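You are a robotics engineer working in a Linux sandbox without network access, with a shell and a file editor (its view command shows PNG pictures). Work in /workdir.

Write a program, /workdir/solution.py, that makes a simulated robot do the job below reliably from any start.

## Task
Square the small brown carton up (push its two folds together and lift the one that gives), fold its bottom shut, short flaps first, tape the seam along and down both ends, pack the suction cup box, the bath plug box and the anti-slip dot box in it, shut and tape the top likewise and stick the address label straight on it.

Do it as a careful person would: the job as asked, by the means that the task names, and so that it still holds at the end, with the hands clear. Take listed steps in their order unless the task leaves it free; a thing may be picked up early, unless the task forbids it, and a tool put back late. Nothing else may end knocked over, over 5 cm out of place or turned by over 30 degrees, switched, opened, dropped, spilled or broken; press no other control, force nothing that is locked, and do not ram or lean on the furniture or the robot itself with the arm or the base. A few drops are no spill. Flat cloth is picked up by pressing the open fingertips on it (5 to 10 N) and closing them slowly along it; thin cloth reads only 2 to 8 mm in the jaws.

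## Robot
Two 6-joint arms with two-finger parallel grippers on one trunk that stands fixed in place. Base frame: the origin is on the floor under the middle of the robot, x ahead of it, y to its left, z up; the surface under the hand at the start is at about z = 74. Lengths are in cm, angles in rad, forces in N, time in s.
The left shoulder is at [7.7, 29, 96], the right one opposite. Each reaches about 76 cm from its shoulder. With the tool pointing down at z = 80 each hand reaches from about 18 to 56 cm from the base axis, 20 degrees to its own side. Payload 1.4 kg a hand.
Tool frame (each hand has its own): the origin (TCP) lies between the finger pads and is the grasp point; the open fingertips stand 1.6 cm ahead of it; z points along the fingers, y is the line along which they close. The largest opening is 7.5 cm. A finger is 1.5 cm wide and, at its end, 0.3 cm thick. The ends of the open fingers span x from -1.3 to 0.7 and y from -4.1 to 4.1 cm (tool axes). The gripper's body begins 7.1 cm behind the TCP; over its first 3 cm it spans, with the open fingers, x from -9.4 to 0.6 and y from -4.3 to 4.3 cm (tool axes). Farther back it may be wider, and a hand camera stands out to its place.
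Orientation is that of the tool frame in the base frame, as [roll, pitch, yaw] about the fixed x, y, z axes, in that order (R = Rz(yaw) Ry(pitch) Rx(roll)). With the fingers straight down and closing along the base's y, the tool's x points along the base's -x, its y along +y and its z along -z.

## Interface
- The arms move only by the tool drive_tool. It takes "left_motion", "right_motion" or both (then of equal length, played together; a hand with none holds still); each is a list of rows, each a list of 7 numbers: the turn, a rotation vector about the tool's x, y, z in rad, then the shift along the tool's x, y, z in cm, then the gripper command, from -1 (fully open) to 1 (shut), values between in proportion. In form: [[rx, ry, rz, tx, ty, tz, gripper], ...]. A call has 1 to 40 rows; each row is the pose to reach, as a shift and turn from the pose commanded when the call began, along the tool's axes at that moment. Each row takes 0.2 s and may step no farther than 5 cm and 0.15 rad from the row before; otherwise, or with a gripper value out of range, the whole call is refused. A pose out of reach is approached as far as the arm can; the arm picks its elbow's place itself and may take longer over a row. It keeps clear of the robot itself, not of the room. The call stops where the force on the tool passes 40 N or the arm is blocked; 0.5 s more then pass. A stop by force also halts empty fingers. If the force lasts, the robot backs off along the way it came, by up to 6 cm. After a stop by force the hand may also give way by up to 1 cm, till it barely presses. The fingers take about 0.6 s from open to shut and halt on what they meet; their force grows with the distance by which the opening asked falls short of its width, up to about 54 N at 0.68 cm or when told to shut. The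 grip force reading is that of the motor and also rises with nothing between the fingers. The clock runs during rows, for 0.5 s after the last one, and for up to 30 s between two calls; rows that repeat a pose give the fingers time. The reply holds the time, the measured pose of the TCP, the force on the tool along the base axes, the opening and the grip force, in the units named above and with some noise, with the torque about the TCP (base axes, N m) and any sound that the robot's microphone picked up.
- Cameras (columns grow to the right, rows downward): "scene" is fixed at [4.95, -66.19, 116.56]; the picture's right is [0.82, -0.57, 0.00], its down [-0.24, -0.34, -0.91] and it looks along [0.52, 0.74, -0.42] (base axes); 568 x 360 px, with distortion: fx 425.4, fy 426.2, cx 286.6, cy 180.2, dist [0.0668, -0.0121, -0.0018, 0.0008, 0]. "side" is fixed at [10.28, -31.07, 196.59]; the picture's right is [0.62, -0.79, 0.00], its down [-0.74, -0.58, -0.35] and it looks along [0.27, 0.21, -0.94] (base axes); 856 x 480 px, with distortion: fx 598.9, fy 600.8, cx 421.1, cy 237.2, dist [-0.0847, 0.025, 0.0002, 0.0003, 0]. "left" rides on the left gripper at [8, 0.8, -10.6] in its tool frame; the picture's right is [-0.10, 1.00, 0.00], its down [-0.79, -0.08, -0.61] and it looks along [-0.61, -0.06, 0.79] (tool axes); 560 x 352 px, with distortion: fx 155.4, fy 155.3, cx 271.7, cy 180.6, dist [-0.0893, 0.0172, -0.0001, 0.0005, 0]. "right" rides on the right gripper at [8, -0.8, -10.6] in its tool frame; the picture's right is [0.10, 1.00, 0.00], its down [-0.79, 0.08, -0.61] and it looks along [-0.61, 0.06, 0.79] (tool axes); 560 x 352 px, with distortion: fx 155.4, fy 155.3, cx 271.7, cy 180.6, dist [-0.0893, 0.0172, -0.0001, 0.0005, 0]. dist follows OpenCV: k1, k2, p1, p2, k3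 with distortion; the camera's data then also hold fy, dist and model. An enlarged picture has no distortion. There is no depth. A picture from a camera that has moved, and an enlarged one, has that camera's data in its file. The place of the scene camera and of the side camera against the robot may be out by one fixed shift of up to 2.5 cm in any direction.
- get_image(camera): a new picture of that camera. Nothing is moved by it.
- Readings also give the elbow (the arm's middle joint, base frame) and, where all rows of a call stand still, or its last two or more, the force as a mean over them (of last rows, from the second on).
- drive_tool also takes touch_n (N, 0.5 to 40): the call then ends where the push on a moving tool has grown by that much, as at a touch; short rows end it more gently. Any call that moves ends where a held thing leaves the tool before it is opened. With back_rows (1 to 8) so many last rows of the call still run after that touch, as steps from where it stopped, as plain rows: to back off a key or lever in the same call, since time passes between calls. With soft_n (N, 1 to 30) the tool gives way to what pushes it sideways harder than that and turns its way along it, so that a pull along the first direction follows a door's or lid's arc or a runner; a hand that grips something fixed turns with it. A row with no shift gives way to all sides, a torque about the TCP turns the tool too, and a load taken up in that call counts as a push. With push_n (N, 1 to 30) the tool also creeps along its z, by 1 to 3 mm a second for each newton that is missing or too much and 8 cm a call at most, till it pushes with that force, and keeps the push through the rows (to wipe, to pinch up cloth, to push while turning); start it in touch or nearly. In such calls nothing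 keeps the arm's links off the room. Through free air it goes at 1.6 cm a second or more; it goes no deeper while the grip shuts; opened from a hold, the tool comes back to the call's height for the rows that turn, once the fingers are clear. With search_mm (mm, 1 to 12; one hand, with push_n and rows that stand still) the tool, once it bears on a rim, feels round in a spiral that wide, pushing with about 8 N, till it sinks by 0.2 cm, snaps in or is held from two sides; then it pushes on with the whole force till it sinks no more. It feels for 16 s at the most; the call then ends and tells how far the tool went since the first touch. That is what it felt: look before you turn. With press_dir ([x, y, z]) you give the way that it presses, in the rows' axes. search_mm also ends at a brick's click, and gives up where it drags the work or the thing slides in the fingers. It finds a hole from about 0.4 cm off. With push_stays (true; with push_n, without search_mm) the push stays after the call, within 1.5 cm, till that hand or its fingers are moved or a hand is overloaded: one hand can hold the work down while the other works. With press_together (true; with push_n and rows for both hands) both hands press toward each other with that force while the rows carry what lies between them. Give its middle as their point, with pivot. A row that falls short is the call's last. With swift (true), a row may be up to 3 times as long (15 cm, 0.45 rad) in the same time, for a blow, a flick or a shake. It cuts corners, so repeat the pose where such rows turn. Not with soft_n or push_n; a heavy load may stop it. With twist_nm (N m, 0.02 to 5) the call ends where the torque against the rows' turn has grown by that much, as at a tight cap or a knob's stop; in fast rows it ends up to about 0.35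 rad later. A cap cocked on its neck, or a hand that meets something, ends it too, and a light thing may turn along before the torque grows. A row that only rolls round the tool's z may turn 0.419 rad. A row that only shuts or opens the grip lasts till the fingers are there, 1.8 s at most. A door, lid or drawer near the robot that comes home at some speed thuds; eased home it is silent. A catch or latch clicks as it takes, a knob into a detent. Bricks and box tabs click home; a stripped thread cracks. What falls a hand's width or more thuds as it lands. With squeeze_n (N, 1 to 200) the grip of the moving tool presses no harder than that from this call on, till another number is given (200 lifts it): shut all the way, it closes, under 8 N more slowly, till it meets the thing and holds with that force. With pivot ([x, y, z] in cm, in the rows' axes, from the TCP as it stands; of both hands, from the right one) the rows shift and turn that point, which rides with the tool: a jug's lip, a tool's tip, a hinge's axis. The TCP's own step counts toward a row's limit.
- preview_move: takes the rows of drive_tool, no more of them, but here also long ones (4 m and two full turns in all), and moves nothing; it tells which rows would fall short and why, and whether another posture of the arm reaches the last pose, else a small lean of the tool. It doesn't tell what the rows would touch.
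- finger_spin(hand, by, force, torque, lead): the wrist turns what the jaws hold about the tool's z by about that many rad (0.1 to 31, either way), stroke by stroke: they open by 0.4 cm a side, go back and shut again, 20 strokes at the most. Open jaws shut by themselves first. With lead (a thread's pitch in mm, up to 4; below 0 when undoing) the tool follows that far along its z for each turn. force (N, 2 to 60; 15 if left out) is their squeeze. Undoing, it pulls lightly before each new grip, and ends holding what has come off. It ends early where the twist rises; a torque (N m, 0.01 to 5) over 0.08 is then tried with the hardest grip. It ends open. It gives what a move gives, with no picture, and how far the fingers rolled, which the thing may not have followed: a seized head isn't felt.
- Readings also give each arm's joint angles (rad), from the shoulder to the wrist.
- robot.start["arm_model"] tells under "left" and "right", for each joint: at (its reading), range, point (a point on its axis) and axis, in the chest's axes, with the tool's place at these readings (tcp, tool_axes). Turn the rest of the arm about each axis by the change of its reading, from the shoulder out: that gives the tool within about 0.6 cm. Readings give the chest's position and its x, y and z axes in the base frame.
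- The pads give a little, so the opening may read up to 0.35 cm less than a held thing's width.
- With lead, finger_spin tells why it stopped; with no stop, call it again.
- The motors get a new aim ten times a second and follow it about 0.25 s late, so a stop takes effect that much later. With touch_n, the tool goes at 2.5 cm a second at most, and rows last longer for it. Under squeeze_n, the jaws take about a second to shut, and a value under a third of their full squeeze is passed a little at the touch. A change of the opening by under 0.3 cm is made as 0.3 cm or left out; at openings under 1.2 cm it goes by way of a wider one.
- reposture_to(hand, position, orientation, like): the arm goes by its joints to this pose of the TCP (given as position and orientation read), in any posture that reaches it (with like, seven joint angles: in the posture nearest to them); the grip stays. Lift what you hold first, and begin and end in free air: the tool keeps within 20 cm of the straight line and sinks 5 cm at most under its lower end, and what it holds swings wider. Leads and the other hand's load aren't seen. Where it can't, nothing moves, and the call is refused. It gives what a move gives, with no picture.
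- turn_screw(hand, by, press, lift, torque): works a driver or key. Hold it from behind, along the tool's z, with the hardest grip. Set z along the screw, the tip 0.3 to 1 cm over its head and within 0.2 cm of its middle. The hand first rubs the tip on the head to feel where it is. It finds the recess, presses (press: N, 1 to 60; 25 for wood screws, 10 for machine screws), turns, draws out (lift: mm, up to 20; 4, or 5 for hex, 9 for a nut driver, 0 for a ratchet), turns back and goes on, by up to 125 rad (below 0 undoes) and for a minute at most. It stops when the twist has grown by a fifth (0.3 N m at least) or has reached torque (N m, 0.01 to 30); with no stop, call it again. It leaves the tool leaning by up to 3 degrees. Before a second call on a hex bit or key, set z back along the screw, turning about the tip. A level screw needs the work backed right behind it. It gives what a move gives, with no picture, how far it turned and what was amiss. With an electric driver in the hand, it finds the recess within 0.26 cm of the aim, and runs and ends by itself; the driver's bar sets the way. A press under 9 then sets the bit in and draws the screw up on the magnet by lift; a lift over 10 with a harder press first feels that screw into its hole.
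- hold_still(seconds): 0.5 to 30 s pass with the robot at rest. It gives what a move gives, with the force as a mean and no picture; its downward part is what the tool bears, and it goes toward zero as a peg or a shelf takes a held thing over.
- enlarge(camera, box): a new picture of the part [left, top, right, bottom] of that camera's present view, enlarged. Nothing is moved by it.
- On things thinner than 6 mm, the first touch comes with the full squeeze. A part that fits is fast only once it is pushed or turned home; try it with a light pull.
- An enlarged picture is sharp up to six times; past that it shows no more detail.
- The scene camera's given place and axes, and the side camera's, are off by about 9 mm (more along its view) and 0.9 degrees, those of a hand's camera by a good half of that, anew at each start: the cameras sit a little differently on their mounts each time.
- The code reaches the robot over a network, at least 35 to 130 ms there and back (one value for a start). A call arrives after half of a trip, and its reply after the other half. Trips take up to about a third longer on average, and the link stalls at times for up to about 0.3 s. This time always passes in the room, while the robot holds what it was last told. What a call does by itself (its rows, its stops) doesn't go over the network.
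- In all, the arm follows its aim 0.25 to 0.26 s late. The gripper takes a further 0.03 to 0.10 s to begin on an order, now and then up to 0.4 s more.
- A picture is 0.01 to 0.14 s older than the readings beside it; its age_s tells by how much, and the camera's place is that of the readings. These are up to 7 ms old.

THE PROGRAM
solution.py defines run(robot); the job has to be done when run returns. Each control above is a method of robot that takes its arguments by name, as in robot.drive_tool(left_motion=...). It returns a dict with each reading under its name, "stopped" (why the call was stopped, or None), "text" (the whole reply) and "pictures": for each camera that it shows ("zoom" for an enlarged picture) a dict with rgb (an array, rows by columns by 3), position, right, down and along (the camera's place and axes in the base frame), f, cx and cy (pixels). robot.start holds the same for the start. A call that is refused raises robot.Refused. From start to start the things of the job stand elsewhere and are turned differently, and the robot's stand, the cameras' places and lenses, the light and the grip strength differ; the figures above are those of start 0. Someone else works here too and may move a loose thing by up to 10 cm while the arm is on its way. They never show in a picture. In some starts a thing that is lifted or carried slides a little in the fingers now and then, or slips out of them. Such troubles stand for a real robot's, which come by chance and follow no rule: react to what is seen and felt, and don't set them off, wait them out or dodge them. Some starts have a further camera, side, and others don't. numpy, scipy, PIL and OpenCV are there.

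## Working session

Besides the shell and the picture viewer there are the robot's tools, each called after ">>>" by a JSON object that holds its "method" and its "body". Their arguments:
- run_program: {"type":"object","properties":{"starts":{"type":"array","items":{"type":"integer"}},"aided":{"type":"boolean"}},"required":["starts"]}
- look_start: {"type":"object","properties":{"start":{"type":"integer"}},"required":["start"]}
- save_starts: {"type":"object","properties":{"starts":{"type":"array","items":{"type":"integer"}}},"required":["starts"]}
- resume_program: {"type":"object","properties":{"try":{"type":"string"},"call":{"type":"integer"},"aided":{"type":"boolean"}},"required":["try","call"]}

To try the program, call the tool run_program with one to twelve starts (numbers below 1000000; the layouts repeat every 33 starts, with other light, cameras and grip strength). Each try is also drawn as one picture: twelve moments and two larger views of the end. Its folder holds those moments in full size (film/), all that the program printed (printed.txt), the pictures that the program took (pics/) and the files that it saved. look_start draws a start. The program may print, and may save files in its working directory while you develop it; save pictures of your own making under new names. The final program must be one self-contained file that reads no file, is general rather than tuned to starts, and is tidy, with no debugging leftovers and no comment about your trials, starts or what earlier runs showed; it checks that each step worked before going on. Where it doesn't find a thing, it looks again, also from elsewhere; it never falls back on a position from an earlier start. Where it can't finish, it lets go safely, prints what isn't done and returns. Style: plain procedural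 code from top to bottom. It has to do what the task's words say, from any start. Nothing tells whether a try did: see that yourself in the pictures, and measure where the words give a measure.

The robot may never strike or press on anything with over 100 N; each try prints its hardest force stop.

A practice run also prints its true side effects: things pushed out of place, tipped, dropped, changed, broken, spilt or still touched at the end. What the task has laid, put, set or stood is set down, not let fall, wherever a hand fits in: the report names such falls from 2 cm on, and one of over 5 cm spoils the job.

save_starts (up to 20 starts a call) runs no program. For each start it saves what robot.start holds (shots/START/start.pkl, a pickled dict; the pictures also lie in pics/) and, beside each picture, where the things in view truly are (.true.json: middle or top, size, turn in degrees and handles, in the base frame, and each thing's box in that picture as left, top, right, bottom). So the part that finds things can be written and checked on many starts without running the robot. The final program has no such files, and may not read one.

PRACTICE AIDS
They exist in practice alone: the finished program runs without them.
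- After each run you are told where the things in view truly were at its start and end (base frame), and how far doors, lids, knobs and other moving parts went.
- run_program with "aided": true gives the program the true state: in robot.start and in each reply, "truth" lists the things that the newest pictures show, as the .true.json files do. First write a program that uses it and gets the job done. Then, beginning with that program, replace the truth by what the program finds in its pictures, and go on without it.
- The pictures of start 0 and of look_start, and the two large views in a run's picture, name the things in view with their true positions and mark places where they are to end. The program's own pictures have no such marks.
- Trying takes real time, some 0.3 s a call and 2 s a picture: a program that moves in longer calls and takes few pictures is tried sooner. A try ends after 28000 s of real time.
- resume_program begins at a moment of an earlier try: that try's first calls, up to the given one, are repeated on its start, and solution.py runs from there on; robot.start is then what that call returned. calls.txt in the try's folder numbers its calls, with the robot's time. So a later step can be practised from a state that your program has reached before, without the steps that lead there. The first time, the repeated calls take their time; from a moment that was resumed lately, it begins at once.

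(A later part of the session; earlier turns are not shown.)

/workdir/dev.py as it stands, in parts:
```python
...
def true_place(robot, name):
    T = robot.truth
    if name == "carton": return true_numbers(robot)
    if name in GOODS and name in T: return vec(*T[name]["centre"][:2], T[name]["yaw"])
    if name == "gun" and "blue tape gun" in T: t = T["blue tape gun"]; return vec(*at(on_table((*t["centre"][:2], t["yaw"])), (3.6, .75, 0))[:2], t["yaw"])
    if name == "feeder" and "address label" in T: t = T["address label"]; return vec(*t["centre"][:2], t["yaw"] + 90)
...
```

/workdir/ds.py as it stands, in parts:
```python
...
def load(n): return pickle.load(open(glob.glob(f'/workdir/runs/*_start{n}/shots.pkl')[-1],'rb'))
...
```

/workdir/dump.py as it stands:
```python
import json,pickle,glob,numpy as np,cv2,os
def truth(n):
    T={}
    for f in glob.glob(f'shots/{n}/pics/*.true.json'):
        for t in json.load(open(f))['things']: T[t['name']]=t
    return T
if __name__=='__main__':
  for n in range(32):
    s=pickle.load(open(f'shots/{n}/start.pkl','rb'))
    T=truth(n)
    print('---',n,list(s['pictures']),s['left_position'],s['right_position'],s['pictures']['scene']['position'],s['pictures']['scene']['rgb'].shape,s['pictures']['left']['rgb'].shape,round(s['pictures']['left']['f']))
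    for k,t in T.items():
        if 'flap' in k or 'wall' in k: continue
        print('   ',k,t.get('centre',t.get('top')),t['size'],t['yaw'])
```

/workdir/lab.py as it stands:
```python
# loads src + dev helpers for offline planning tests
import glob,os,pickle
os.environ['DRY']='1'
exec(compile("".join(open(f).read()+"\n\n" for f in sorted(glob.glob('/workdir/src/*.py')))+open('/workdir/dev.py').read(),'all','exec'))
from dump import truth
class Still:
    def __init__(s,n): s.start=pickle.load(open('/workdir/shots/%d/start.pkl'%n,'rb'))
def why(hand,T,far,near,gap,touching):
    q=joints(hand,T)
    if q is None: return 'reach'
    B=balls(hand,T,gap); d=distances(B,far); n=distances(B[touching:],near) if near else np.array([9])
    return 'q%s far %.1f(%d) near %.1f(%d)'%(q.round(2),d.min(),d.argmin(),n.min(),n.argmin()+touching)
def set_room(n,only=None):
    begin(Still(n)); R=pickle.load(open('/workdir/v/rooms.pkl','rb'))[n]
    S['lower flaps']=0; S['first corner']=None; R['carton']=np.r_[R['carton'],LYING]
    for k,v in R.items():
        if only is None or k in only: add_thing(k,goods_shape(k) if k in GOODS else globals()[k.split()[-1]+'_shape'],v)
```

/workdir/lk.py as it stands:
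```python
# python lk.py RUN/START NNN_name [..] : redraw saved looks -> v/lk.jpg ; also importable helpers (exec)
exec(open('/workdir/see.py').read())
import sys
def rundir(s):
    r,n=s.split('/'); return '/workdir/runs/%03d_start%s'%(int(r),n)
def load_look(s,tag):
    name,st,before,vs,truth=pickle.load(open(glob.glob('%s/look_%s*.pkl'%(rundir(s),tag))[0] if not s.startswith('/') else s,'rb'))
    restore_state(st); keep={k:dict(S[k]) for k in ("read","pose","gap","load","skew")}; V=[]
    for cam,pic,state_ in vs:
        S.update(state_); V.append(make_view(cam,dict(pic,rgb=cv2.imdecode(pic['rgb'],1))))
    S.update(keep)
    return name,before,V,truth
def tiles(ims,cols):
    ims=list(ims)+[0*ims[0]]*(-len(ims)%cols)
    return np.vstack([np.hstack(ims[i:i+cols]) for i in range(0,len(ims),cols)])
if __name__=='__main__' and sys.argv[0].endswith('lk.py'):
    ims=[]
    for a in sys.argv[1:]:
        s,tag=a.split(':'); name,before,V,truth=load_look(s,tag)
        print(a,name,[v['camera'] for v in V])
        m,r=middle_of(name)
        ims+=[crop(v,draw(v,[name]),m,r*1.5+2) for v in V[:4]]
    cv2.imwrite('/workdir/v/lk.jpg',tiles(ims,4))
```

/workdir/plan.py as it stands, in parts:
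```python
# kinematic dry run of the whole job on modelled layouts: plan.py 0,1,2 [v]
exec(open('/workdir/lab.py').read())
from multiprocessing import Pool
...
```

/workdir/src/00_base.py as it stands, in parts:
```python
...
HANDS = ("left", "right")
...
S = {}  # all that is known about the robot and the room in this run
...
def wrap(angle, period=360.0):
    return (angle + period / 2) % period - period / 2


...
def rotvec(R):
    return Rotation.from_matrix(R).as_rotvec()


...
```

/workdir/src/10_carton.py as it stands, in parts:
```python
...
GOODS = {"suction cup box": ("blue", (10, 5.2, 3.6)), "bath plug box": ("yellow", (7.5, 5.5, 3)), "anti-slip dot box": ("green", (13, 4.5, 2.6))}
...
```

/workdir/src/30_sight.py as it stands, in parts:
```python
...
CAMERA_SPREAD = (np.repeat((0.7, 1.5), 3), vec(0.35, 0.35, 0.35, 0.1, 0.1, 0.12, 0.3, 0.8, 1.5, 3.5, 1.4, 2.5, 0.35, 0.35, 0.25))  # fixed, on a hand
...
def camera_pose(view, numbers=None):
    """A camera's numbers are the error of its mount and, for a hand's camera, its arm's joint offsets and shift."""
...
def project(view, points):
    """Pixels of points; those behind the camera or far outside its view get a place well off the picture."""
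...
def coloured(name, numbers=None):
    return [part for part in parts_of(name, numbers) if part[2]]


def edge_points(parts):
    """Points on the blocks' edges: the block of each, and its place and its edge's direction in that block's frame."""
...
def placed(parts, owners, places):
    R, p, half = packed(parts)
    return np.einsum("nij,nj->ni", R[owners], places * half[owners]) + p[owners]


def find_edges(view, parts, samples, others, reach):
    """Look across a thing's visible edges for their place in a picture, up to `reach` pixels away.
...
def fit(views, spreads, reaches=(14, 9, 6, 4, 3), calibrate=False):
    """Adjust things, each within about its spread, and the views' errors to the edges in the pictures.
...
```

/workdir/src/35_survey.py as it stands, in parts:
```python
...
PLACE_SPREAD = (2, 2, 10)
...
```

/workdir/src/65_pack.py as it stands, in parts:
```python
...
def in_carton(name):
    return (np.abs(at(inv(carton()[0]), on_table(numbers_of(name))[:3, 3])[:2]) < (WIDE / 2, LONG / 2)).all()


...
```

```bash
cd /workdir && export OMP_NUM_THREADS=1 && python lk.py 74/245:369_suct 74/245:328_suct && sed -n '/^def arms_in/,$p' src/30_sight.py
```

```text
74/245:369_suct suction cup box ['scene', 'right', 'left', 'side']
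74/245:328_suct suction cup box ['scene', 'right', 'left', 'side']
def arms_in(view):
    """Mask of the picture where the robot and what it holds may be."""
    mask = np.zeros(view["rgb"].shape[:2], np.uint8)
    eye, circle = view["T"][:3, 3], np.array([(cos(a), sin(a)) for a in range(0, 360, 30)])
    for hand in HANDS:
        own, B = hand == view["camera"], standing(hand)
        shoulder, elbow = arm_chain(hand, reached(hand, S["pose"][hand]))[1][:2]
        B = np.vstack([B] + [np.r_[shoulder + (elbow - shoulder) * t, 4.5] for t in (0, 0.25, 0.5)])
        groups = [np.arange(0, FINGERS, 2), np.arange(1, FINGERS, 2)] + [[i] for i in range(FINGERS, len(B))]
        for group in groups:
            outline = []
            for ball in B[group]:
                to = ball[:3] - eye
                radius = ball[3] + (0.4 if own else 1.2)
                if to @ view["T"][:3, 2] > 2 * radius and not (own and np.linalg.norm(to) < 10.5 and len(group) == 1):
                    side = unit(cross(to, view["T"][:3, 1]))
                    outline.append(project(view, ball[:3] + radius * circle @ np.array([side, unit(cross(to, side))])))
            if outline:
                cv2.fillConvexPoly(mask, cv2.convexHull(np.vstack(outline).astype(np.int32)), 1)
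    return mask


def colours_at(view, pixels):
    """Colours at pixels, and whether each of these lies in the picture and is not hidden by the robot."""
    flat = pixels.reshape(-1, 2).astype(np.float32)
    flat = np.vstack([flat, np.zeros((-len(flat) % 256, 2), np.float32)]).reshape(-1, 256, 2)
    count = pixels[..., 0].size
    colours = cv2.remap(view["rgb"], flat, None, cv2.INTER_LINEAR, borderMode=cv2.BORDER_REPLICATE).reshape(-1, 3)[:count]
    hidden = cv2.remap(view["hidden"], flat, None, cv2.INTER_NEAREST, borderValue=1).ravel()[:count]
    return colours.reshape(*pixels.shape[:-1], 3), hidden.reshape(pixels.shape[:-1]) == 0


def seat_camera(hand, views):
    """Find how a hand's camera is shifted on its mount from the rims of the open fingers in its pictures."""
    own = [view for view in views if view["camera"] == hand]
    lightest = dict(own[0], rgb=np.minimum(np.max([view["rgb"] for view in own], axis=0), 0.6), hidden=0 * own[0]["hidden"], T=own[0]["mount"])
    for step in (0.2, 0.04):
        shifts, contrast = S["cameras"][hand]["seat"] + step * np.array(list(product(range(-8, 9), range(-8, 9), range(-14, 15)))), 0
        for (x, y, z), side in product(FINGER_RIM, (1, -1)):
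            pixels, out = project(lightest, vec(x, side * y, z) - shifts @ lightest["T"][:3, :3].T), vec(2 * side * np.sign(y - 4), 0)
            contrast += (colours_at(lightest, pixels + out)[0] - colours_at(lightest, pixels - out)[0]).sum(axis=1)
        S["cameras"][hand]["seat"] = shifts[contrast.argmax()]
    for view in own:
        view["T"] = camera_pose(view)


def first_hit(eye, points, blocks):
    """For the rays from the eye through points: the first block met (-1 for none), its distance and its face's normal."""
    R, p, half = blocks
    rays = (points - eye) / np.linalg.norm(points - eye, axis=1)[:, None]
    origin, way = np.einsum("bi,bij->bj", eye - p, R)[:, None], rays @ R + 1e-12
    middle, width = -origin / way, half[:, None] / np.abs(way)
    enter, leave = (middle - width).max(axis=2), (middle + width).min(axis=2)
    enter = np.where((enter < leave) & (enter > 0), enter, np.inf)
    which, each = enter.argmin(axis=0), np.arange(len(points))
    distance, face = enter[which, each], (middle - width)[which, each].argmax(axis=1)
    return np.where(np.isfinite(distance), which, -1), distance, R[which, :, face]


def coloured(name, numbers=None):
    return [part for part in parts_of(name, numbers) if part[2]]


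def edge_points(parts):
    """Points on the blocks' edges: the block of each, and its place and its edge's direction in that block's frame."""
    owners, places, ways = [], [], []
    for index, (_, half, _) in enumerate(parts):
        for i, j in EDGES:
            a, b = CORNERS[i] * half, CORNERS[j] * half
            length = np.abs(a - b).sum()
            count = int(min(length / 1.3, 4 * math.sqrt(length) - 2) + 0.3)
            places += [(a + (b - a) * (k + 0.5) / count) / half for k in range(count)]
            owners += [index] * count
            ways += [(b - a) / length] * count
    return np.array(owners), np.array(places), np.array(ways)


def placed(parts, owners, places):
    R, p, half = packed(parts)
    return np.einsum("nij,nj->ni", R[owners], places * half[owners]) + p[owners]


def find_edges(view, parts, samples, others, reach):
    """Look across a thing's visible edges for their place in a picture, up to `reach` pixels away.

    Gives the samples used, their normals in the picture, where along these the edges lie, and a weight for each."""
    owners, places, ways = samples
    eye, P = camera_pose(view)[:3, 3], placed(parts, owners, places)
    across = np.cross(np.einsum("nij,nj->ni", packed(parts)[0][owners], ways), P - eye)
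    distance = np.linalg.norm(P - eye, axis=1)
    across *= (distance / view["focus"][0] / (np.linalg.norm(across, axis=1) + 1e-9))[:, None]
    blocks, use = packed(parts + others), np.flatnonzero(colours_at(view, project(view, P))[1])
    (a, far_a, face_a), (b, far_b, face_b) = (first_hit(eye, P[use] + across[use] * side, blocks) for side in (0.4, -0.4))
    flip = far_b < far_a
    inner, outer = np.where(flip, b, a), np.where(flip, a, b)
    seen = (inner >= 0) & (inner < len(parts)) & (np.abs(np.minimum(far_a, far_b) - distance[use]) < 0.45)
    across[use[~flip]] *= -1
    use, inner, outer, near, far = use[seen], inner[seen], outer[seen], np.minimum(far_a, far_b)[seen], np.maximum(far_a, far_b)[seen]
    kinds = np.array([kind for _, _, kind in parts + others] + [""])
    beyond, far_beyond, face_beyond = first_hit(eye, P[use] + across[use] * 2.5, blocks)
    _, _, face_within = first_hit(eye, P[use] - across[use] * 2.5, blocks)
    outline = (kinds[outer] != kinds[inner]) & (kinds[beyond] != kinds[inner])
    crease = (kinds[beyond] == kinds[inner]) & (np.abs((face_beyond * face_within).sum(axis=1)) < 0.8) & (np.abs((face_a * face_b).sum(axis=1)) < 0.8)[seen]
    step = (kinds[outer] == kinds[inner]) & (kinds[beyond] == kinds[inner]) & (far - near > 2)
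    use, inner, outline = (v[outline | crease | step] for v in (use, inner, outline))
    if not len(use):
        return use, np.zeros((0, 2)), np.zeros(0), np.zeros(0), outline
    pixels = project(view, P[use])
    tangents = project(view, P[use] + 0.02 * np.einsum("nij,nj->ni", packed(parts)[0][owners[use]], ways[use])) - pixels
    tangents /= np.linalg.norm(tangents, axis=1)[:, None] + 1e-12
    normals = tangents[:, ::-1] * vec(1, -1)
    normals *= np.sign((normals * (project(view, P[use] + across[use]) - pixels)).sum(axis=1))[:, None]
    offsets = np.arange(-reach - 3, reach + 4)
    colours, shown = colours_at(view, pixels[:, None, None] + normals[:, None, None] * offsets[:, None, None] + tangents[:, None, None] * vec(-1.5, 0, 1.5)[:, None])
    colours, shown = colours.mean(axis=2), shown.all(axis=2)
    like = np.zeros(shown.shape)
    for kind in set(kinds[inner]):
        like[kinds[inner] == kind] = likeness(colours[kinds[inner] == kind], kind)
    contrast = np.linalg.norm(np.sqrt(colours[:, 2:]) - np.sqrt(colours[:, :-2]), axis=2)
    before, here, after = contrast[:, 1:-3], contrast[:, 2:-2], contrast[:, 3:-1]
    inside, outside = np.maximum(like[:, :-6], like[:, 1:-5]), like[:, 6:]
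    worth = here / (here + 0.05) * (here >= before) * (here > after) * (here > 0.015) * shown[:, :-6] * shown[:, 6:]
    worth *= np.where(outline[:, None], inside * (1 - 0.85 * outside), 0.4 * inside * outside)
    best = (worth / (1 + (offsets[3:-3] / reach) ** 2)).argmax(axis=1)
    each = np.arange(len(use))
    before, here, after = before[each, best], here[each, best], after[each, best]
    found = offsets[3:-3][best] + 0.5 * (before - after) / np.minimum(before - 2 * here + after, -1e-6)
    return use, normals, (normals * pixels).sum(axis=1) + found, worth[each, best], outline


def camera_slopes(view):
    """How a view's own numbers would have to change to stand in for each of its camera's."""
    numbers = S["cameras"][view["camera"]]["numbers"]
    steps = [inv(view["T"]) @ camera_pose(view, numbers + 0.01 * axis) for axis in np.eye(len(numbers))]
    return np.array([np.r_[np.degrees([D[2, 1], D[0, 2], D[1, 0]]), D[:3, 3]] for D in steps]).T / 0.01


def fit(views, spreads, reaches=(14, 9, 6, 4, 3), calibrate=False):
    """Adjust things, each within about its spread, and the views' errors to the edges in the pictures.

    Each thing is left with the doubt in its numbers, the count of its outline's points in view and the share of them found."""
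    things, cameras = S["things"], sorted({view["camera"] for view in views}) if calibrate else []
    owners = [things[name] for name in spreads] + views + [S["cameras"][camera] for camera in cameras]
    starts = np.cumsum([0] + [len(owner["numbers"]) for owner in owners])
    columns = {id(owner): slice(a, b) for owner, a, b in zip(owners, starts, starts[1:])}
    expected = np.r_[np.concatenate([numbers_of(name) for name in spreads]), np.zeros(starts[-1] - starts[len(spreads)])]
    spread = 1e-4 + np.concatenate(list(spreads.values()) + [VIEW_SPREAD[view["camera"] in HANDS] for view in views]
                                   + [CAMERA_SPREAD[camera in HANDS] for camera in cameras])
    samples = {name: edge_points(coloured(name)) for name in spreads}
    for reach in reaches:
        parts, rows, misses, weights = {name: coloured(name) for name in things}, [], [], []
        for name in spreads:
            P, found_count, count = placed(parts[name], *samples[name][:2]), 0, 0
            slopes = np.stack([placed(coloured(name, numbers_of(name) + 0.01 * axis), *samples[name][:2]) - P for axis in np.eye(len(spreads[name]))], 2) / 0.01
            others = [part for key, more in parts.items() if key != name for part in more]
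            for view in views:
                use, normals, found, worth, outline = find_edges(view, parts[name], samples[name], others, reach)
                here = (normals * project(view, P[use])).sum(axis=1)
                pull = np.column_stack([((normals * project(view, P[use] + 0.01 * axis)).sum(axis=1) - here) / 0.01 for axis in np.eye(3)])
                row, own_pull = np.zeros((len(use), starts[-1])), pull @ view["T"][:3, :3]
                row[:, columns[id(things[name])]] = np.einsum("ni,nij->nj", pull, slopes[use])
                row[:, columns[id(view)]] = -np.hstack([np.radians(np.cross(at(inv(view["T"]), P[use]), own_pull)), own_pull])
                if calibrate:
                    row[:, columns[id(S["cameras"][view["camera"]])]] = row[:, columns[id(view)]] @ camera_slopes(view)
                blur = np.hypot(1, 0.12 * np.linalg.norm(pull, axis=1))
                rows, misses, weights = rows + [row / blur[:, None]], misses + [(found - here) / blur], weights + [worth]
                found_count, count = found_count + ((np.abs(found - here) < 2 * blur) & (worth > 0.15))[outline].sum(), count + outline.sum()
            things[name].update(count=count, share=found_count / max(count, 1))
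        J, miss, weight = np.vstack(rows), np.concatenate(misses), np.concatenate(weights)
        now, step = np.concatenate([owner["numbers"] for owner in owners]), np.zeros(starts[-1])
        for scale in (0.6, 0.4, 0.25, 0.2, 0.2):
            w = weight / (1 + ((miss - J @ step) / (scale * reach)) ** 2) ** 2 / (reach / 2.5) ** 2
            normal = (J.T * w) @ J + np.diag(spread ** -2.0)
            step = np.linalg.solve(normal, (J.T * w) @ miss + (expected - now) / spread ** 2)
        doubt = np.sqrt(np.diag(np.linalg.inv(normal)))
        for owner in owners:
            owner.update(numbers=(now + step)[columns[id(owner)]], doubt=doubt[columns[id(owner)]])
        for view in views:
            view["T"] = camera_pose(view)


def colour_map(views, kind, points):
    """How far the views agree that points have a colour."""
    total, count = 0.0, 0.3
    for view in views:
        colours, shown = colours_at(view, project(view, points))
        away = np.linalg.norm(points - view["T"][:3, 3], axis=-1)
        weight = shown * np.clip(view["focus"][0] * (view["T"][2, 3] - TABLE) / away ** 2 / 2, 0.05, 1)
        total, count = total + weight * likeness(colours, kind), count + weight
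    return total / count


def marks(parts):
    """For each colour of some blocks, points just within their rims and just outside, with the weight of each."""
    found = {}
    for kind in {kind for _, _, kind in parts if kind}:
        alike, rims = [part for part in parts if part[2] == kind], {1: [], -1: []}
        band = np.clip(0.2 * max(half[:2].min() for _, half, _ in alike), 0.7, 2.5)
        for (T, half, _), sign in product(alike, rims):
            a, b = np.maximum(half[:2] - sign * band, 0.1)
            xs, ys = (np.linspace(-end, end, 2 + int(end / band / 1.5)) for end in (a, b))
            heights = (-half[2], half[2]) if half[2] > 1 else (half[2],)
            rims[sign] += list(at(T, list(product(xs, (-b, b), heights)) + list(product((-a, a), ys[1:-1], heights))))
        inner, outer = (np.array(rim)[np.unique(np.round(np.array(rim) / band / 2), axis=0, return_index=True)[1]] for rim in rims.values())
        outer = outer[distances(np.c_[outer, np.zeros(len(outer))], packed(alike)) > 0.6 * band]
        found[kind] = np.vstack([inner, outer]), np.r_[np.full(len(inner), 1 / len(inner)), np.full(len(outer), -1 / len(outer))]
    return found


def search(views, parts, middle, reach, yaws, taken=None):
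    """The likeliest few x, y and turn, within reach of a place and outside what is taken, for blocks that are given at zero."""
    wanted = marks(parts)
    rim = int(max(np.linalg.norm(points[:, :2], axis=1).max() for points, _ in wanted.values())) + 2
    grid = np.stack(np.meshgrid(*[np.arange(-reach - rim, reach + rim + 1.0)] * 2, [0.0], indexing="ij"), -1)[:, :, 0] + (*middle[:2], 0)
    scores = np.zeros((len(yaws), 2 * reach + 1, 2 * reach + 1))
    if taken:
        places = grid[rim:-rim, rim:-rim].reshape(-1, 3) + UP * (TABLE + 0.6)
        scores -= ((distances(np.c_[places, np.ones(len(places))], taken) < 0) | (over_table(places) < 0)).reshape(scores.shape[1:])
    for kind, (points, weights) in wanted.items():
        heights = (2 * points[:, 2]).round() / 2
        maps = {height: colour_map(views, kind, grid + UP * height) for height in set(heights)}
        for score, yaw in zip(scores, yaws):
            for (x, y, _), height, weight in zip((points @ turn(UP, yaw).T + rim).round().astype(int), heights, weights / len(wanted)):
                score += weight * maps[height][x:x + 2 * reach + 1, y:y + 2 * reach + 1]
    found = []
    for _ in range(6):
        k, x, y = np.unravel_index(scores.argmax(), scores.shape)
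        found.append((scores[k, x, y], vec(middle[0] + x - reach, middle[1] + y - reach, yaws[k])))
        scores[np.abs(np.subtract(yaws, yaws[k])) < 25, max(0, x - 2):x + 3, max(0, y - 2):y + 3] = -1
    return found
```

View /workdir/v/lk.jpg

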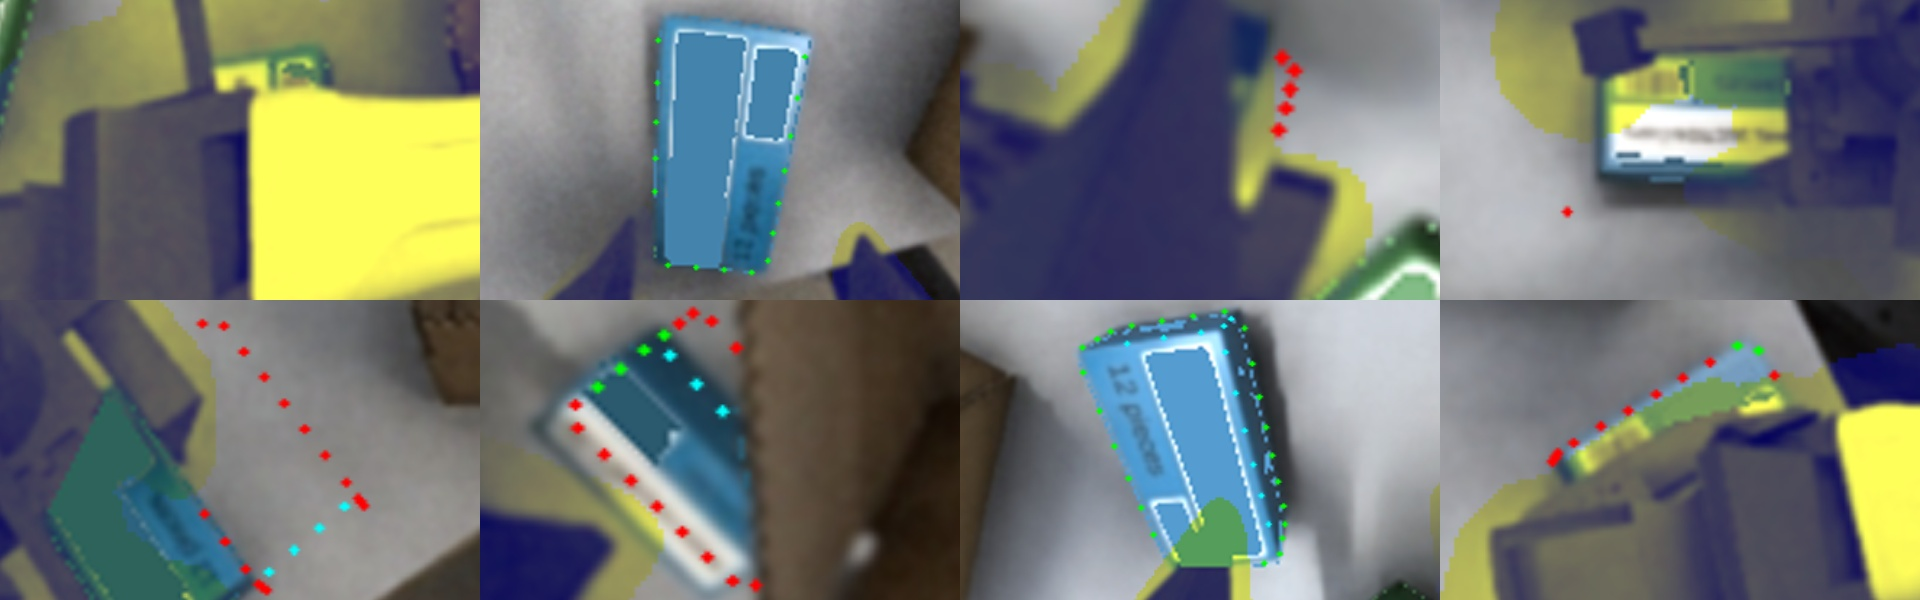

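```bash
cd /workdir && export OMP_NUM_THREADS=1 && grep -n "VIEW_SPREAD =\|CAMERA_SPREAD =" -A1 src/30_sight.py | cut -c1-220 && cat > k37.py <<'EOF'
exec(open('/workdir/lk.py').read())
# error of each hand camera alone when it is close over a box or the gun
import builtins
rows=[]
for s in sys.argv[1:]:
    out={h:[] for h in HANDS}
    for f in sorted(glob.glob(rundir(s)+'/look_*.pkl')):
        if f[-8:-4] not in ('suct','bath','anti','_gun'): continue
        name,before,V,truth=load_look(f,'')
        class R: pass
        R.truth=truth; n=len(_LOG)
        try: t=true_place(R,name)
        except Exception: t=None
        if t is None or name not in S['things'] or name in GOODS and in_carton(name): continue
        for v in V:
            if v['camera'] in HANDS and np.linalg.norm(v['T'][:3,3]-(*t[:2],77))<22:
                fit([v],{name:PLACE_SPREAD}); th=S['things'][name]
                if th['share']>.5 and th['count']>12:
                    e=th['numbers']-t; e[2]=wrap(e[2],180); rows.append((s,v['camera'],v['joints'],e,t)); out[v['camera']].append('(%.0f,%.0f)%.1f,%.1f'%(*t[:2],*e[:2]))
    builtins.print(s,*[h[0].upper()+' '+' '.join(list(dict((o.split(')')[0],o) for o in out[h]).values())) for h in HANDS])
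pickle.dump(rows,open('v/k37.pkl','wb'))
EOF
python k37.py 74/245 74/248 74/240 74/232 74/233 74/254 73/209 73/220 73/222
```

```text
8:CAMERA_SPREAD = (np.repeat((0.7, 1.5), 3), vec(0.35, 0.35, 0.35, 0.1, 0.1, 0.12, 0.3, 0.8, 1.5, 3.5, 1.4, 2.5, 0.35, 0.35, 0.25))  # fixed, on a hand
9:VIEW_SPREAD = (np.repeat((0.03, 0.05), 3), np.repeat((0.4, 0.15), 3))
10-FINGER_RIM = ((0.6, 4.12, 1.2), (0.6, 4.18, 0.5), (0.6, 4.36, -0.5), (0.6, 4.6, -1.5), (0.6, 5.02, -2.5), (0.6, 5.46, -3.5), (0.6, 5.86, -4.5),
74/245 L (43,3)0.2,-0.0 (41,17)-0.0,0.1 (57,4)0.1,-0.1 (65,20)0.0,0.3 (56,2)0.2,0.0 (40,11)-0.0,-0.0 (41,11)0.2,-0.1 R (53,-57)1.4,-0.1 (56,2)2.9,0.1 (41,11)2.0,0.4
74/248 L (32,9)0.0,-0.1 (32,14)-0.1,0.0 (53,8)-0.0,0.2 (56,23)-0.1,0.5 (47,5)-0.1,0.0 (36,27)-0.2,0.2 (32,11)-0.4,-0.0 R (51,-51)-0.1,-0.4 (47,5)-0.2,0.2 (32,14)-0.3,0.8 (31,-54)0.1,-0.4 (32,11)-0.0,0.1 (50,-51)-0.1,-0.3
74/240 L (62,27)0.0,0.3 (41,8)-0.0,-0.3 (46,22)-0.0,-0.1 (47,43)-0.3,0.0 R (60,-42)0.2,-0.2 (41,8)-0.0,0.1 (47,-34)0.0,-0.1 (59,-42)0.2,-0.1
74/232 L (24,32)0.0,-0.3 (17,52)-0.2,0.5 (37,42)0.1,0.2 (32,53)0.1,0.4 (24,46)-0.3,0.4 (23,38)-0.1,0.2 R (60,-14)-0.5,0.2 (60,-15)-0.5,0.5 (59,-15)-0.6,0.5
74/233 L (36,35)0.0,0.1 (29,46)-0.1,0.2 (24,34)-0.0,0.2 (26,32)0.0,0.3 (23,54)-0.2,0.5 R (62,-12)-0.1,-0.3
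74/254 L (32,30)0.2,-0.2 (26,46)0.0,0.1 R (62,-18)-0.4,-0.2
73/209 L (47,3)-0.2,0.1 (53,-0)-0.4,-0.3 (57,-7)-0.3,-0.5 (60,9)-0.4,-0.2 (62,17)-0.3,0.2 (47,5)-0.3,-0.2 R (47,5)0.0,0.2 (39,-28)-0.1,-0.2 (30,-31)-0.4,0.1 (22,-64)-0.4,-0.4 (21,-64)-0.3,-0.5
73/220 L (54,8)0.0,-0.3 (41,26)0.2,0.1 (50,6)0.2,-0.0 (37,16)-0.1,-0.1 (33,-28)-0.3,-1.8 (52,26)0.2,-0.0 (52,27)0.1,-0.0 (35,11)-0.0,-0.1 R (48,-51)-0.5,-0.1 (50,6)0.3,0.3 (33,-28)-0.2,0.3 (35,11)-0.2,0.5
73/222 L (57,9)-0.0,-0.2 (41,26)0.2,0.0 (45,16)-0.0,0.0 (38,17)0.1,0.1 (32,-22)0.2,-0.3 (54,29)0.1,0.3 (35,11)-0.0,-0.0 (43,8)0.1,0.1 R (42,-51)-0.2,-0.4 (32,-22)-0.2,0.2 (38,17)0.3,0.9 (28,-45)-0.3,-0.2 (35,11)-0.3,0.3 (41,-51)-0.2,-0.4
```

```bash
cd /workdir && export OMP_NUM_THREADS=1 && cat > k38.py <<'EOF'
exec(open('/workdir/lk.py').read())
name,before,V,truth=load_look(sys.argv[1],'0*_surv')
for h in HANDS: print(h,S['cameras'][h]['numbers'].round(1),S['cameras'][h]['seat'])
ims=[]
for v in V:
    if v['camera']==sys.argv[2]:
        print(v['numbers'].round(1),v['joints'].round(1))
        names=[k for k in S['things'] if coloured(k)]
        im=(np.clip(v['rgb'][:,:,::-1],0,1.2)*200).astype(np.uint8).copy()
        for k in names:
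            parts=coloured(k); smp=edge_points(parts); use,nr,found,worth,outl=find_edges(v,parts,smp,[p for j in names if j!=k for p in coloured(j)],3)
            for u,w in zip(project(v,placed(parts,*smp[:2])[use]),worth): cv2.circle(im,tuple(map(int,u)),1,(0,255,0) if w>.15 else (0,0,255),-1)
        ims.append(im)
cv2.imwrite('v/m.jpg',tiles(ims[1:7],3))
EOF
python k38.py 74/245 right
```

```text
left [-0.1  0.3  0.3 -0.   0.  -0.   0.   0.3 -0.3  2.3  0.6  3.2  0.1  0.   0. ] [ 0.24 -0.16 -0.6 ]
right [ 0.  -0.  -0.   0.   0.1 -0.   0.   0.1  1.   9.3  1.8 -0.8 -0.  -0.   0.2] [-0.68  0.   -0.08]
[0. 0. 0. 0. 0. 0.] [0.4 0.1 1.7 1.3 0.  0.4]
[0. 0. 0. 0. 0. 0.] [-0.2 -0.5  2.   1.1 -0.1 -0.1]
[0. 0. 0. 0. 0. 0.] [ 0.3 -0.4  1.9  1.1  0.3 -1.1]
[0. 0. 0. 0. 0. 0.] [-0.3  0.1  1.5  1.3  0.3  0.8]
[0. 0. 0. 0. 0. 0.] [-1.2  0.8  1.3  1.   0.7  1.3]
[0. 0. 0. 0. 0. 0.] [-1.1  0.5  1.9  1.3  0.8 -1.4]
[0. 0. 0. 0. 0. 0.] [-1.2  0.8  1.3  1.2  1.  -1.9]
```

View /workdir/v/m.jpg

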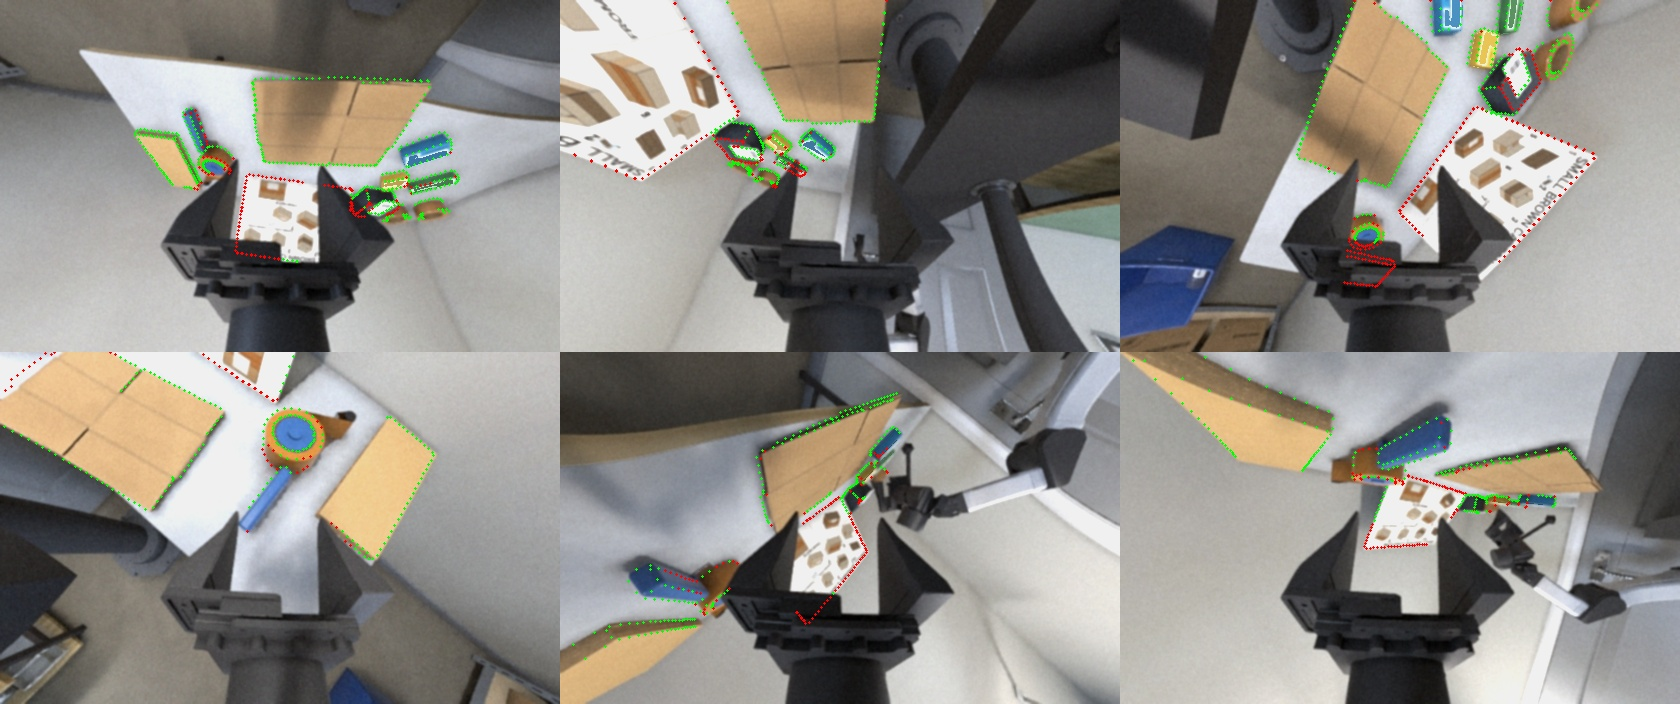

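```bash
cd /workdir && export OMP_NUM_THREADS=1 && cat > k39.py <<'EOF'
exec(open('/workdir/lk.py').read())
# each later view of a hand's camera fitted to the true places: its own turn and shift
import builtins
VIEW_SPREAD=(VIEW_SPREAD[0],np.repeat((3,1.5),3)); seen=[]
for f in sorted(glob.glob(rundir(sys.argv[1])+'/look_*.pkl')):
    if 'in h' in f: continue
    name,before,V,truth=load_look(f,'')
    class R: pass
    R.truth=truth
    for k in (*GOODS,'gun','carton'):
        try: t=true_place(R,k)
        except Exception: t=None
        if t is not None and k in S['things']: S['things'][k]['numbers'][:2]=t[:2]
    for v in V:
        if v['camera']==sys.argv[2] and all(np.abs(v['joints']-q).max()>.3 for q in seen):
            seen.append(v['joints']); T0=v['T'].copy(); sp={k:0*t['numbers'] for k,t in S['things'].items() if coloured(k)}
            fit([v],sp,(25,18,14,9,6,4,3)); n=sum(S['things'][k]['count']*S['things'][k]['share'] for k in sp)
            builtins.print(f[-12:-4],v['joints'].round(1),'turn',np.degrees(rotvec(v['T'][:3,:3]@T0[:3,:3].T)).round(1),'shift',(v['T']-T0)[:3,3].round(1),int(n))
EOF
python k39.py 74/245 right | sed 's/  */ /g; s/\[ /[/g'
```

```text
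023_surv [0.4 0.1 1.7 1.3 0. 0.4] turn [0.7 0.2 -0.2] shift [0.2 -0.3 0.2] 241
023_surv [-0.2 -0.5 2. 1.1 -0.1 -0.1] turn [0.1 0.7 0.2] shift [0.1 0. 0.4] 358
023_surv [0.3 -0.4 1.9 1.1 0.3 -1.1] turn [0.4 0.4 -0.3] shift [0. -0.1 0.1] 201
023_surv [-0.3 0.1 1.5 1.3 0.3 0.8] turn [-0.2 0.2 0.1] shift [-0.1 0.1 0.1] 266
023_surv [-1.2 0.8 1.3 1. 0.7 1.3] turn [0.5 -0.2 0.2] shift [-0.1 -0.2 -0.2] 190
023_surv [-1.1 0.5 1.9 1.3 0.8 -1.4] turn [-0.4 0.2 -0. ] shift [0.1 -0.3 0.1] 155
023_surv [-1.2 0.8 1.3 1.2 1. -1.9] turn [0.2 0.3 0.2] shift [-0.1 0. 0.1] 171
049_cart [-0.4 0.6 1.8 0.6 -0. -0.4] turn [0.3 0.7 -0.4] shift [-1.3 -0.1 0.4] 228
072_cart [-0.1 0.6 1.5 1.3 0. -1.7] turn [-0.2 -0.8 -0. ] shift [-1.8 -0.1 0.4] 76
078_cart [-0.5 -0.2 1.9 1.2 -0. -0.4] turn [-0.1 0.1 0.3] shift [-0.1 0. 0.1] 241
097_cart [0.2 0.7 0.8 1.3 0.1 -0.5] turn [-0.2 0.9 -0.6] shift [-2.6 -0.1 0.4] 144
115_cart [0.3 0.5 1.2 1.1 0. -0.4] turn [-0.2 0.9 -0.2] shift [-1.6 0.2 0.2] 107
123_cart [0.1 -0.7 2.6 0.3 0.5 1.1] turn [0.1 0.2 -0.1] shift [-1.6 -0. 0.2] 142
_145_gun [-0.8 0.7 1.6 0.4 0.2 -0.7] turn [0.3 0.9 0.3] shift [-0.7 -0.2 0.4] 99
_157_gun [-0.8 0.8 1.3 0.7 0.4 -1.1] turn [0.2 0.8 -0.1] shift [-1.3 0. 0.1] 155
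_162_gun [-0.9 0.8 1.3 0.8 0.1 1.9] turn [1.2 -0.1 0.3] shift [-1.4 -0.2 0.4] 75
237_cart [0.2 -0.2 2.5 0.2 0.3 1. ] turn [-0.5 -0.8 0.4] shift [-0.5 0.5 -0.5] 99
246_bath [0.2 -0.1 1.9 0.7 0.3 0.8] turn [-0.3 0. 1.4] shift [0. -0. -0.1] 231
252_cart [-0.3 0.4 2.2 0.4 1.3 -0.1] turn [0.1 -0.2 0.3] shift [0.3 -0.2 -0. ] 54
261_cart [0.5 0.8 1. 1.2 -0. 1.2] turn [-0.1 1. 0.1] shift [-1.4 -0.4 0. ] 209
266_cart [0.5 0.4 0.8 1.1 -0.2 1.3] turn [0.1 0.9 1.2] shift [-0.9 -0.6 -0.1] 290
293_bath [0.9 1.1 0.8 0.9 -0.4 -1.8] turn [0.3 1. -0.1] shift [-1.4 -0.7 -0.3] 106
308_cart [0.8 0.3 1.7 1. -0.4 -1.7] turn [0. 0.5 0.2] shift [-0.2 0.3 -0.1] 183
334_suct [-0.1 -0.1 1.9 1.2 -0. -0.1] turn [-0. -0.9 1.3] shift [0.2 -0.4 -0.1] 209
355_suct [0.9 1. 0.7 1. -0.1 0.4] turn [-0.3 1.2 0. ] shift [-1.9 -0. 0.3] 154
```

```bash
cd /workdir && export OMP_NUM_THREADS=1 && cat > k40.py <<'EOF'
exec(open('/workdir/lk.py').read())
# collect true poses of hand cameras (each view fitted to the true places) for many runs
from multiprocessing import Pool
VIEW_SPREAD=(VIEW_SPREAD[0],np.repeat((3,1.5),3))
def one(s):
    out={h:[] for h in HANDS}
    for f in sorted(glob.glob(rundir(s)+'/look_*.pkl')):
        if 'in h' in f: continue
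        name,before,V,truth=load_look(f,'')
        if 'surv' in f: cams=pickle.loads(pickle.dumps(S['cameras']))
        class R: pass
        R.truth=truth
        for k in (*GOODS,'gun','carton'):
            try: t=true_place(R,k)
            except Exception: t=None
            if t is not None and k in S['things']: S['things'][k]['numbers'][:2]=t[:2]
        for v in V:
            if v['camera'] in HANDS and ('surv' in f or all(np.abs(v['joints']-o['joints']).max()>.35 for o in out[v['camera']])):
                sp={k:0*t['numbers'] for k,t in S['things'].items() if coloured(k)}
                fit([v],sp,(20,14,9,6,4,3)); n=sum(S['things'][k]['count']*S['things'][k]['share'] for k in sp)
                out[v['camera']].append(dict({k:v[k] for k in ('camera','joints','T','mount')},numbers=np.zeros(6),n=n,surv='surv' in f,load=v['camera'] in S['load']))
    return s,cams,out
with Pool(2) as p: pickle.dump(p.map(one,sys.argv[1:]),open('v/k40.pkl','wb'))
EOF
time python k40.py 74/245 74/248 74/240 74/232 74/233 74/254 74/251 73/209 73/220 73/222 73/223 73/224
cat > k41.py <<'EOF'
exec(open('/workdir/lab.py').read())
import builtins
for s,cams,out in pickle.load(open('v/k40.pkl','rb')):
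    S['cameras']=cams
    for h in HANDS:
        V=[v for v in out[h] if v['n']>110 and not v['load']]
        def res(p): return np.array([np.r_[np.degrees(rotvec(v['T'][:3,:3]@T[:3,:3].T)),(v['T']-T)[:3,3]] for v in V for T in [camera_pose(v,p)]])
        p0=cams[h]['numbers']; r=least_squares(lambda p: np.r_[(res(p)/np.repeat((.5,.25),3)).ravel(),p/CAMERA_SPREAD[1]/3],p0,loss='soft_l1')
        f=lambda p:'%.2f/%.1f'%(np.sqrt((res(p)[:,3:]**2).sum(1).mean()),np.linalg.norm(res(p)[:,3:],axis=1).max())
        builtins.print(re.sub(r' +',' ',str((s,h[0],len(V),f(p0),f(r.x)))+str(p0[6:].round(1))+str(r.x[6:].round(1))).replace('[ ','[').replace("'",""))
EOF
python k41.py
```

```text
(74/245, l, 21, 0.38/0.9, 0.32/0.8)[0. 0.3 -0.3 2.3 0.6 3.2 0.1 0. 0. ][-0. 0. -0.3 2.4 0.6 3. -0.1 0.2 0. ]
(74/245, r, 16, 1.14/2.6, 0.94/2.3)[0. 0.1 1. 9.3 1.8 -0.8 -0. -0. 0.2][0.3 0.2 0.8 9.7 1.9 -0.8 -0.4 -0.1 0.3]
(74/248, l, 21, 0.35/0.7, 0.31/0.5)[-0.1 0.5 0.2 1.1 1.7 3.1 0. 0.2 0.1][-0.3 0.2 0.8 0.9 1.9 3. 0. 0.1 -0. ]
(74/248, r, 16, 0.44/0.9, 0.35/0.7)[0. -0.2 -0.1 -1.3 0.9 -0.1 0.1 -0.2 0.2][-0.2 0.5 -0.9 -0.8 0.9 -0.5 0.1 -0.1 0.1]
(74/240, l, 19, 0.33/0.7, 0.30/0.7)[-0.2 0.1 -0.4 1.5 2.1 0.2 -0.2 0.1 0. ][-0.5 0.2 0. 1.2 2.1 0.2 0. 0.2 -0. ]
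(74/240, r, 15, 0.40/0.6, 0.36/0.6)[0. -0.1 -0.1 -1. 1.5 0.9 0.1 -0.1 0.1][-0. 0.2 -0.3 -0.8 1.8 0.8 0.1 -0.2 0.2]
(74/232, l, 21, 0.40/0.9, 0.37/0.8)[0.2 -0.3 -0. 1. -0.8 2.4 0. 0. -0.1][0.4 -0.2 0. 0.9 -1. 2.6 -0. -0.1 -0.2]
(74/232, r, 16, 0.63/1.3, 0.56/1.3)[-0.1 0.4 -0. -2.7 -0.4 -1.4 -0.1 0.2 0.1][-0.1 0.5 -0.5 -2.2 -0. -1.5 0. 0.1 -0.2]
(74/233, l, 20, 0.47/1.4, 0.39/1.3)[0.1 -0.2 0.2 -2.1 -0.9 -1.5 0. 0.1 0. ][0.4 -0.2 0.3 -2.4 -0.8 -1.1 0.1 -0. -0. ]
(74/233, r, 12, 0.61/1.0, 0.54/1.2)[0. 0.1 -0.2 2.1 -0.4 1.3 -0.1 -0.1 0.2][0. 0.3 -0.8 2.2 -0.3 1.3 -0.2 -0.4 0.1]
(74/254, l, 12, 0.33/0.5, 0.23/0.4)[-0. 0. -0.6 0.2 1.2 0.3 0.1 -0. 0.1][-0.1 -0. 0.2 -0.8 1.5 0.3 0. 0.1 0. ]
(74/254, r, 10, 0.47/0.9, 0.38/0.7)[0.2 0.3 -0.2 -2.1 -1.5 0.1 -0.1 -0.1 0.1][0.4 0.9 -1.5 -1.6 -1.8 0.4 -0. -0.4 0.3]
(74/251, l, 13, 0.37/0.5, 0.28/0.5)[0.1 0. -0.2 2.6 -0.9 3.3 0.2 0.1 -0. ][0.2 -0.2 0.5 2.2 -0.8 3.6 -0. 0.1 -0.1]
(74/251, r, 12, 0.34/0.6, 0.32/0.5)[0. 0.1 0.1 -2.6 0.3 -3.3 -0.1 -0.1 0.1][-0.1 0. 0.3 -2.5 0.7 -3.5 -0.1 -0. 0. ]
(73/209, l, 22, 0.61/1.2, 0.50/1.0)[0.1 0.5 0.2 0.8 -0.7 -5.8 -0.1 -0. -0. ][-0.3 0.9 0.2 0.9 -0.4 -6.2 0.2 0.2 0.1]
(73/209, r, 19, 0.59/1.7, 0.51/1.6)[0. 0.1 0.3 -1.9 -0.8 2.5 -0. -0.1 -0.1][0. 0.8 0.1 -2.1 -0.7 2.7 -0. -0.2 -0. ]
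(73/220, l, 28, 0.39/0.6, 0.34/0.6)[-0.1 0.1 0.1 -1.4 -0.8 0.3 0.3 0. -0.1][0.2 0.2 0.4 -1.8 -0.9 0.4 0.2 -0. -0.1]
(73/220, r, 18, 0.52/0.8, 0.41/0.7)[0.4 0.1 -0.5 1.3 -2.9 -0. -0.2 0.1 0.1][0.5 0.4 -0.5 1.5 -2.7 -0.1 0. -0. 0. ]
(73/222, l, 26, 0.30/0.7, 0.26/0.6)[-0.1 0.2 -0.1 -1.3 0.9 -1.6 0.1 0.1 -0. ][-0.3 0.1 0.8 -2.3 1. -1.7 0.2 0.1 -0. ]
(73/222, r, 21, 0.47/0.8, 0.35/0.6)[0.2 -0.2 0. -0.7 -0.8 -2.9 -0. -0.1 0.1][0.1 0.5 -0.2 -0.6 -0.5 -3.2 0.1 -0.2 -0. ]
(73/223, l, 16, 0.43/0.8, 0.33/0.5)[-0.1 0. -0. -3.3 2.3 -0.2 -0.2 -0. -0.1][-0.5 -0.1 0.1 -3.1 2.4 -0.3 -0. 0.2 -0.2]
(73/223, r, 13, 0.55/1.0, 0.41/0.6)[-0.2 -0.1 0.2 -0.2 1.9 3. 0.2 -0.1 0.1][-0.7 0.6 -0.1 -0.4 2.1 2.3 0.2 0.1 -0.1]
(73/224, l, 22, 0.35/0.7, 0.31/0.6)[-0. 0.4 -0.1 -0.7 1.1 -2.4 0.2 -0. -0.2][-0.5 -0.2 0.5 -0.9 1.2 -2.8 0.1 0. -0.3]
(73/224, r, 12, 0.32/0.6, 0.25/0.4)[0.3 -0.1 -0.6 -2.7 -1.5 -1.5 0. -0.2 -0. ][0.3 0.2 -0.3 -3. -1.5 -1.6 0.1 -0.2 -0.2]
real	3m4.227s
user	5m54.167s
sys	0m4.964s
```

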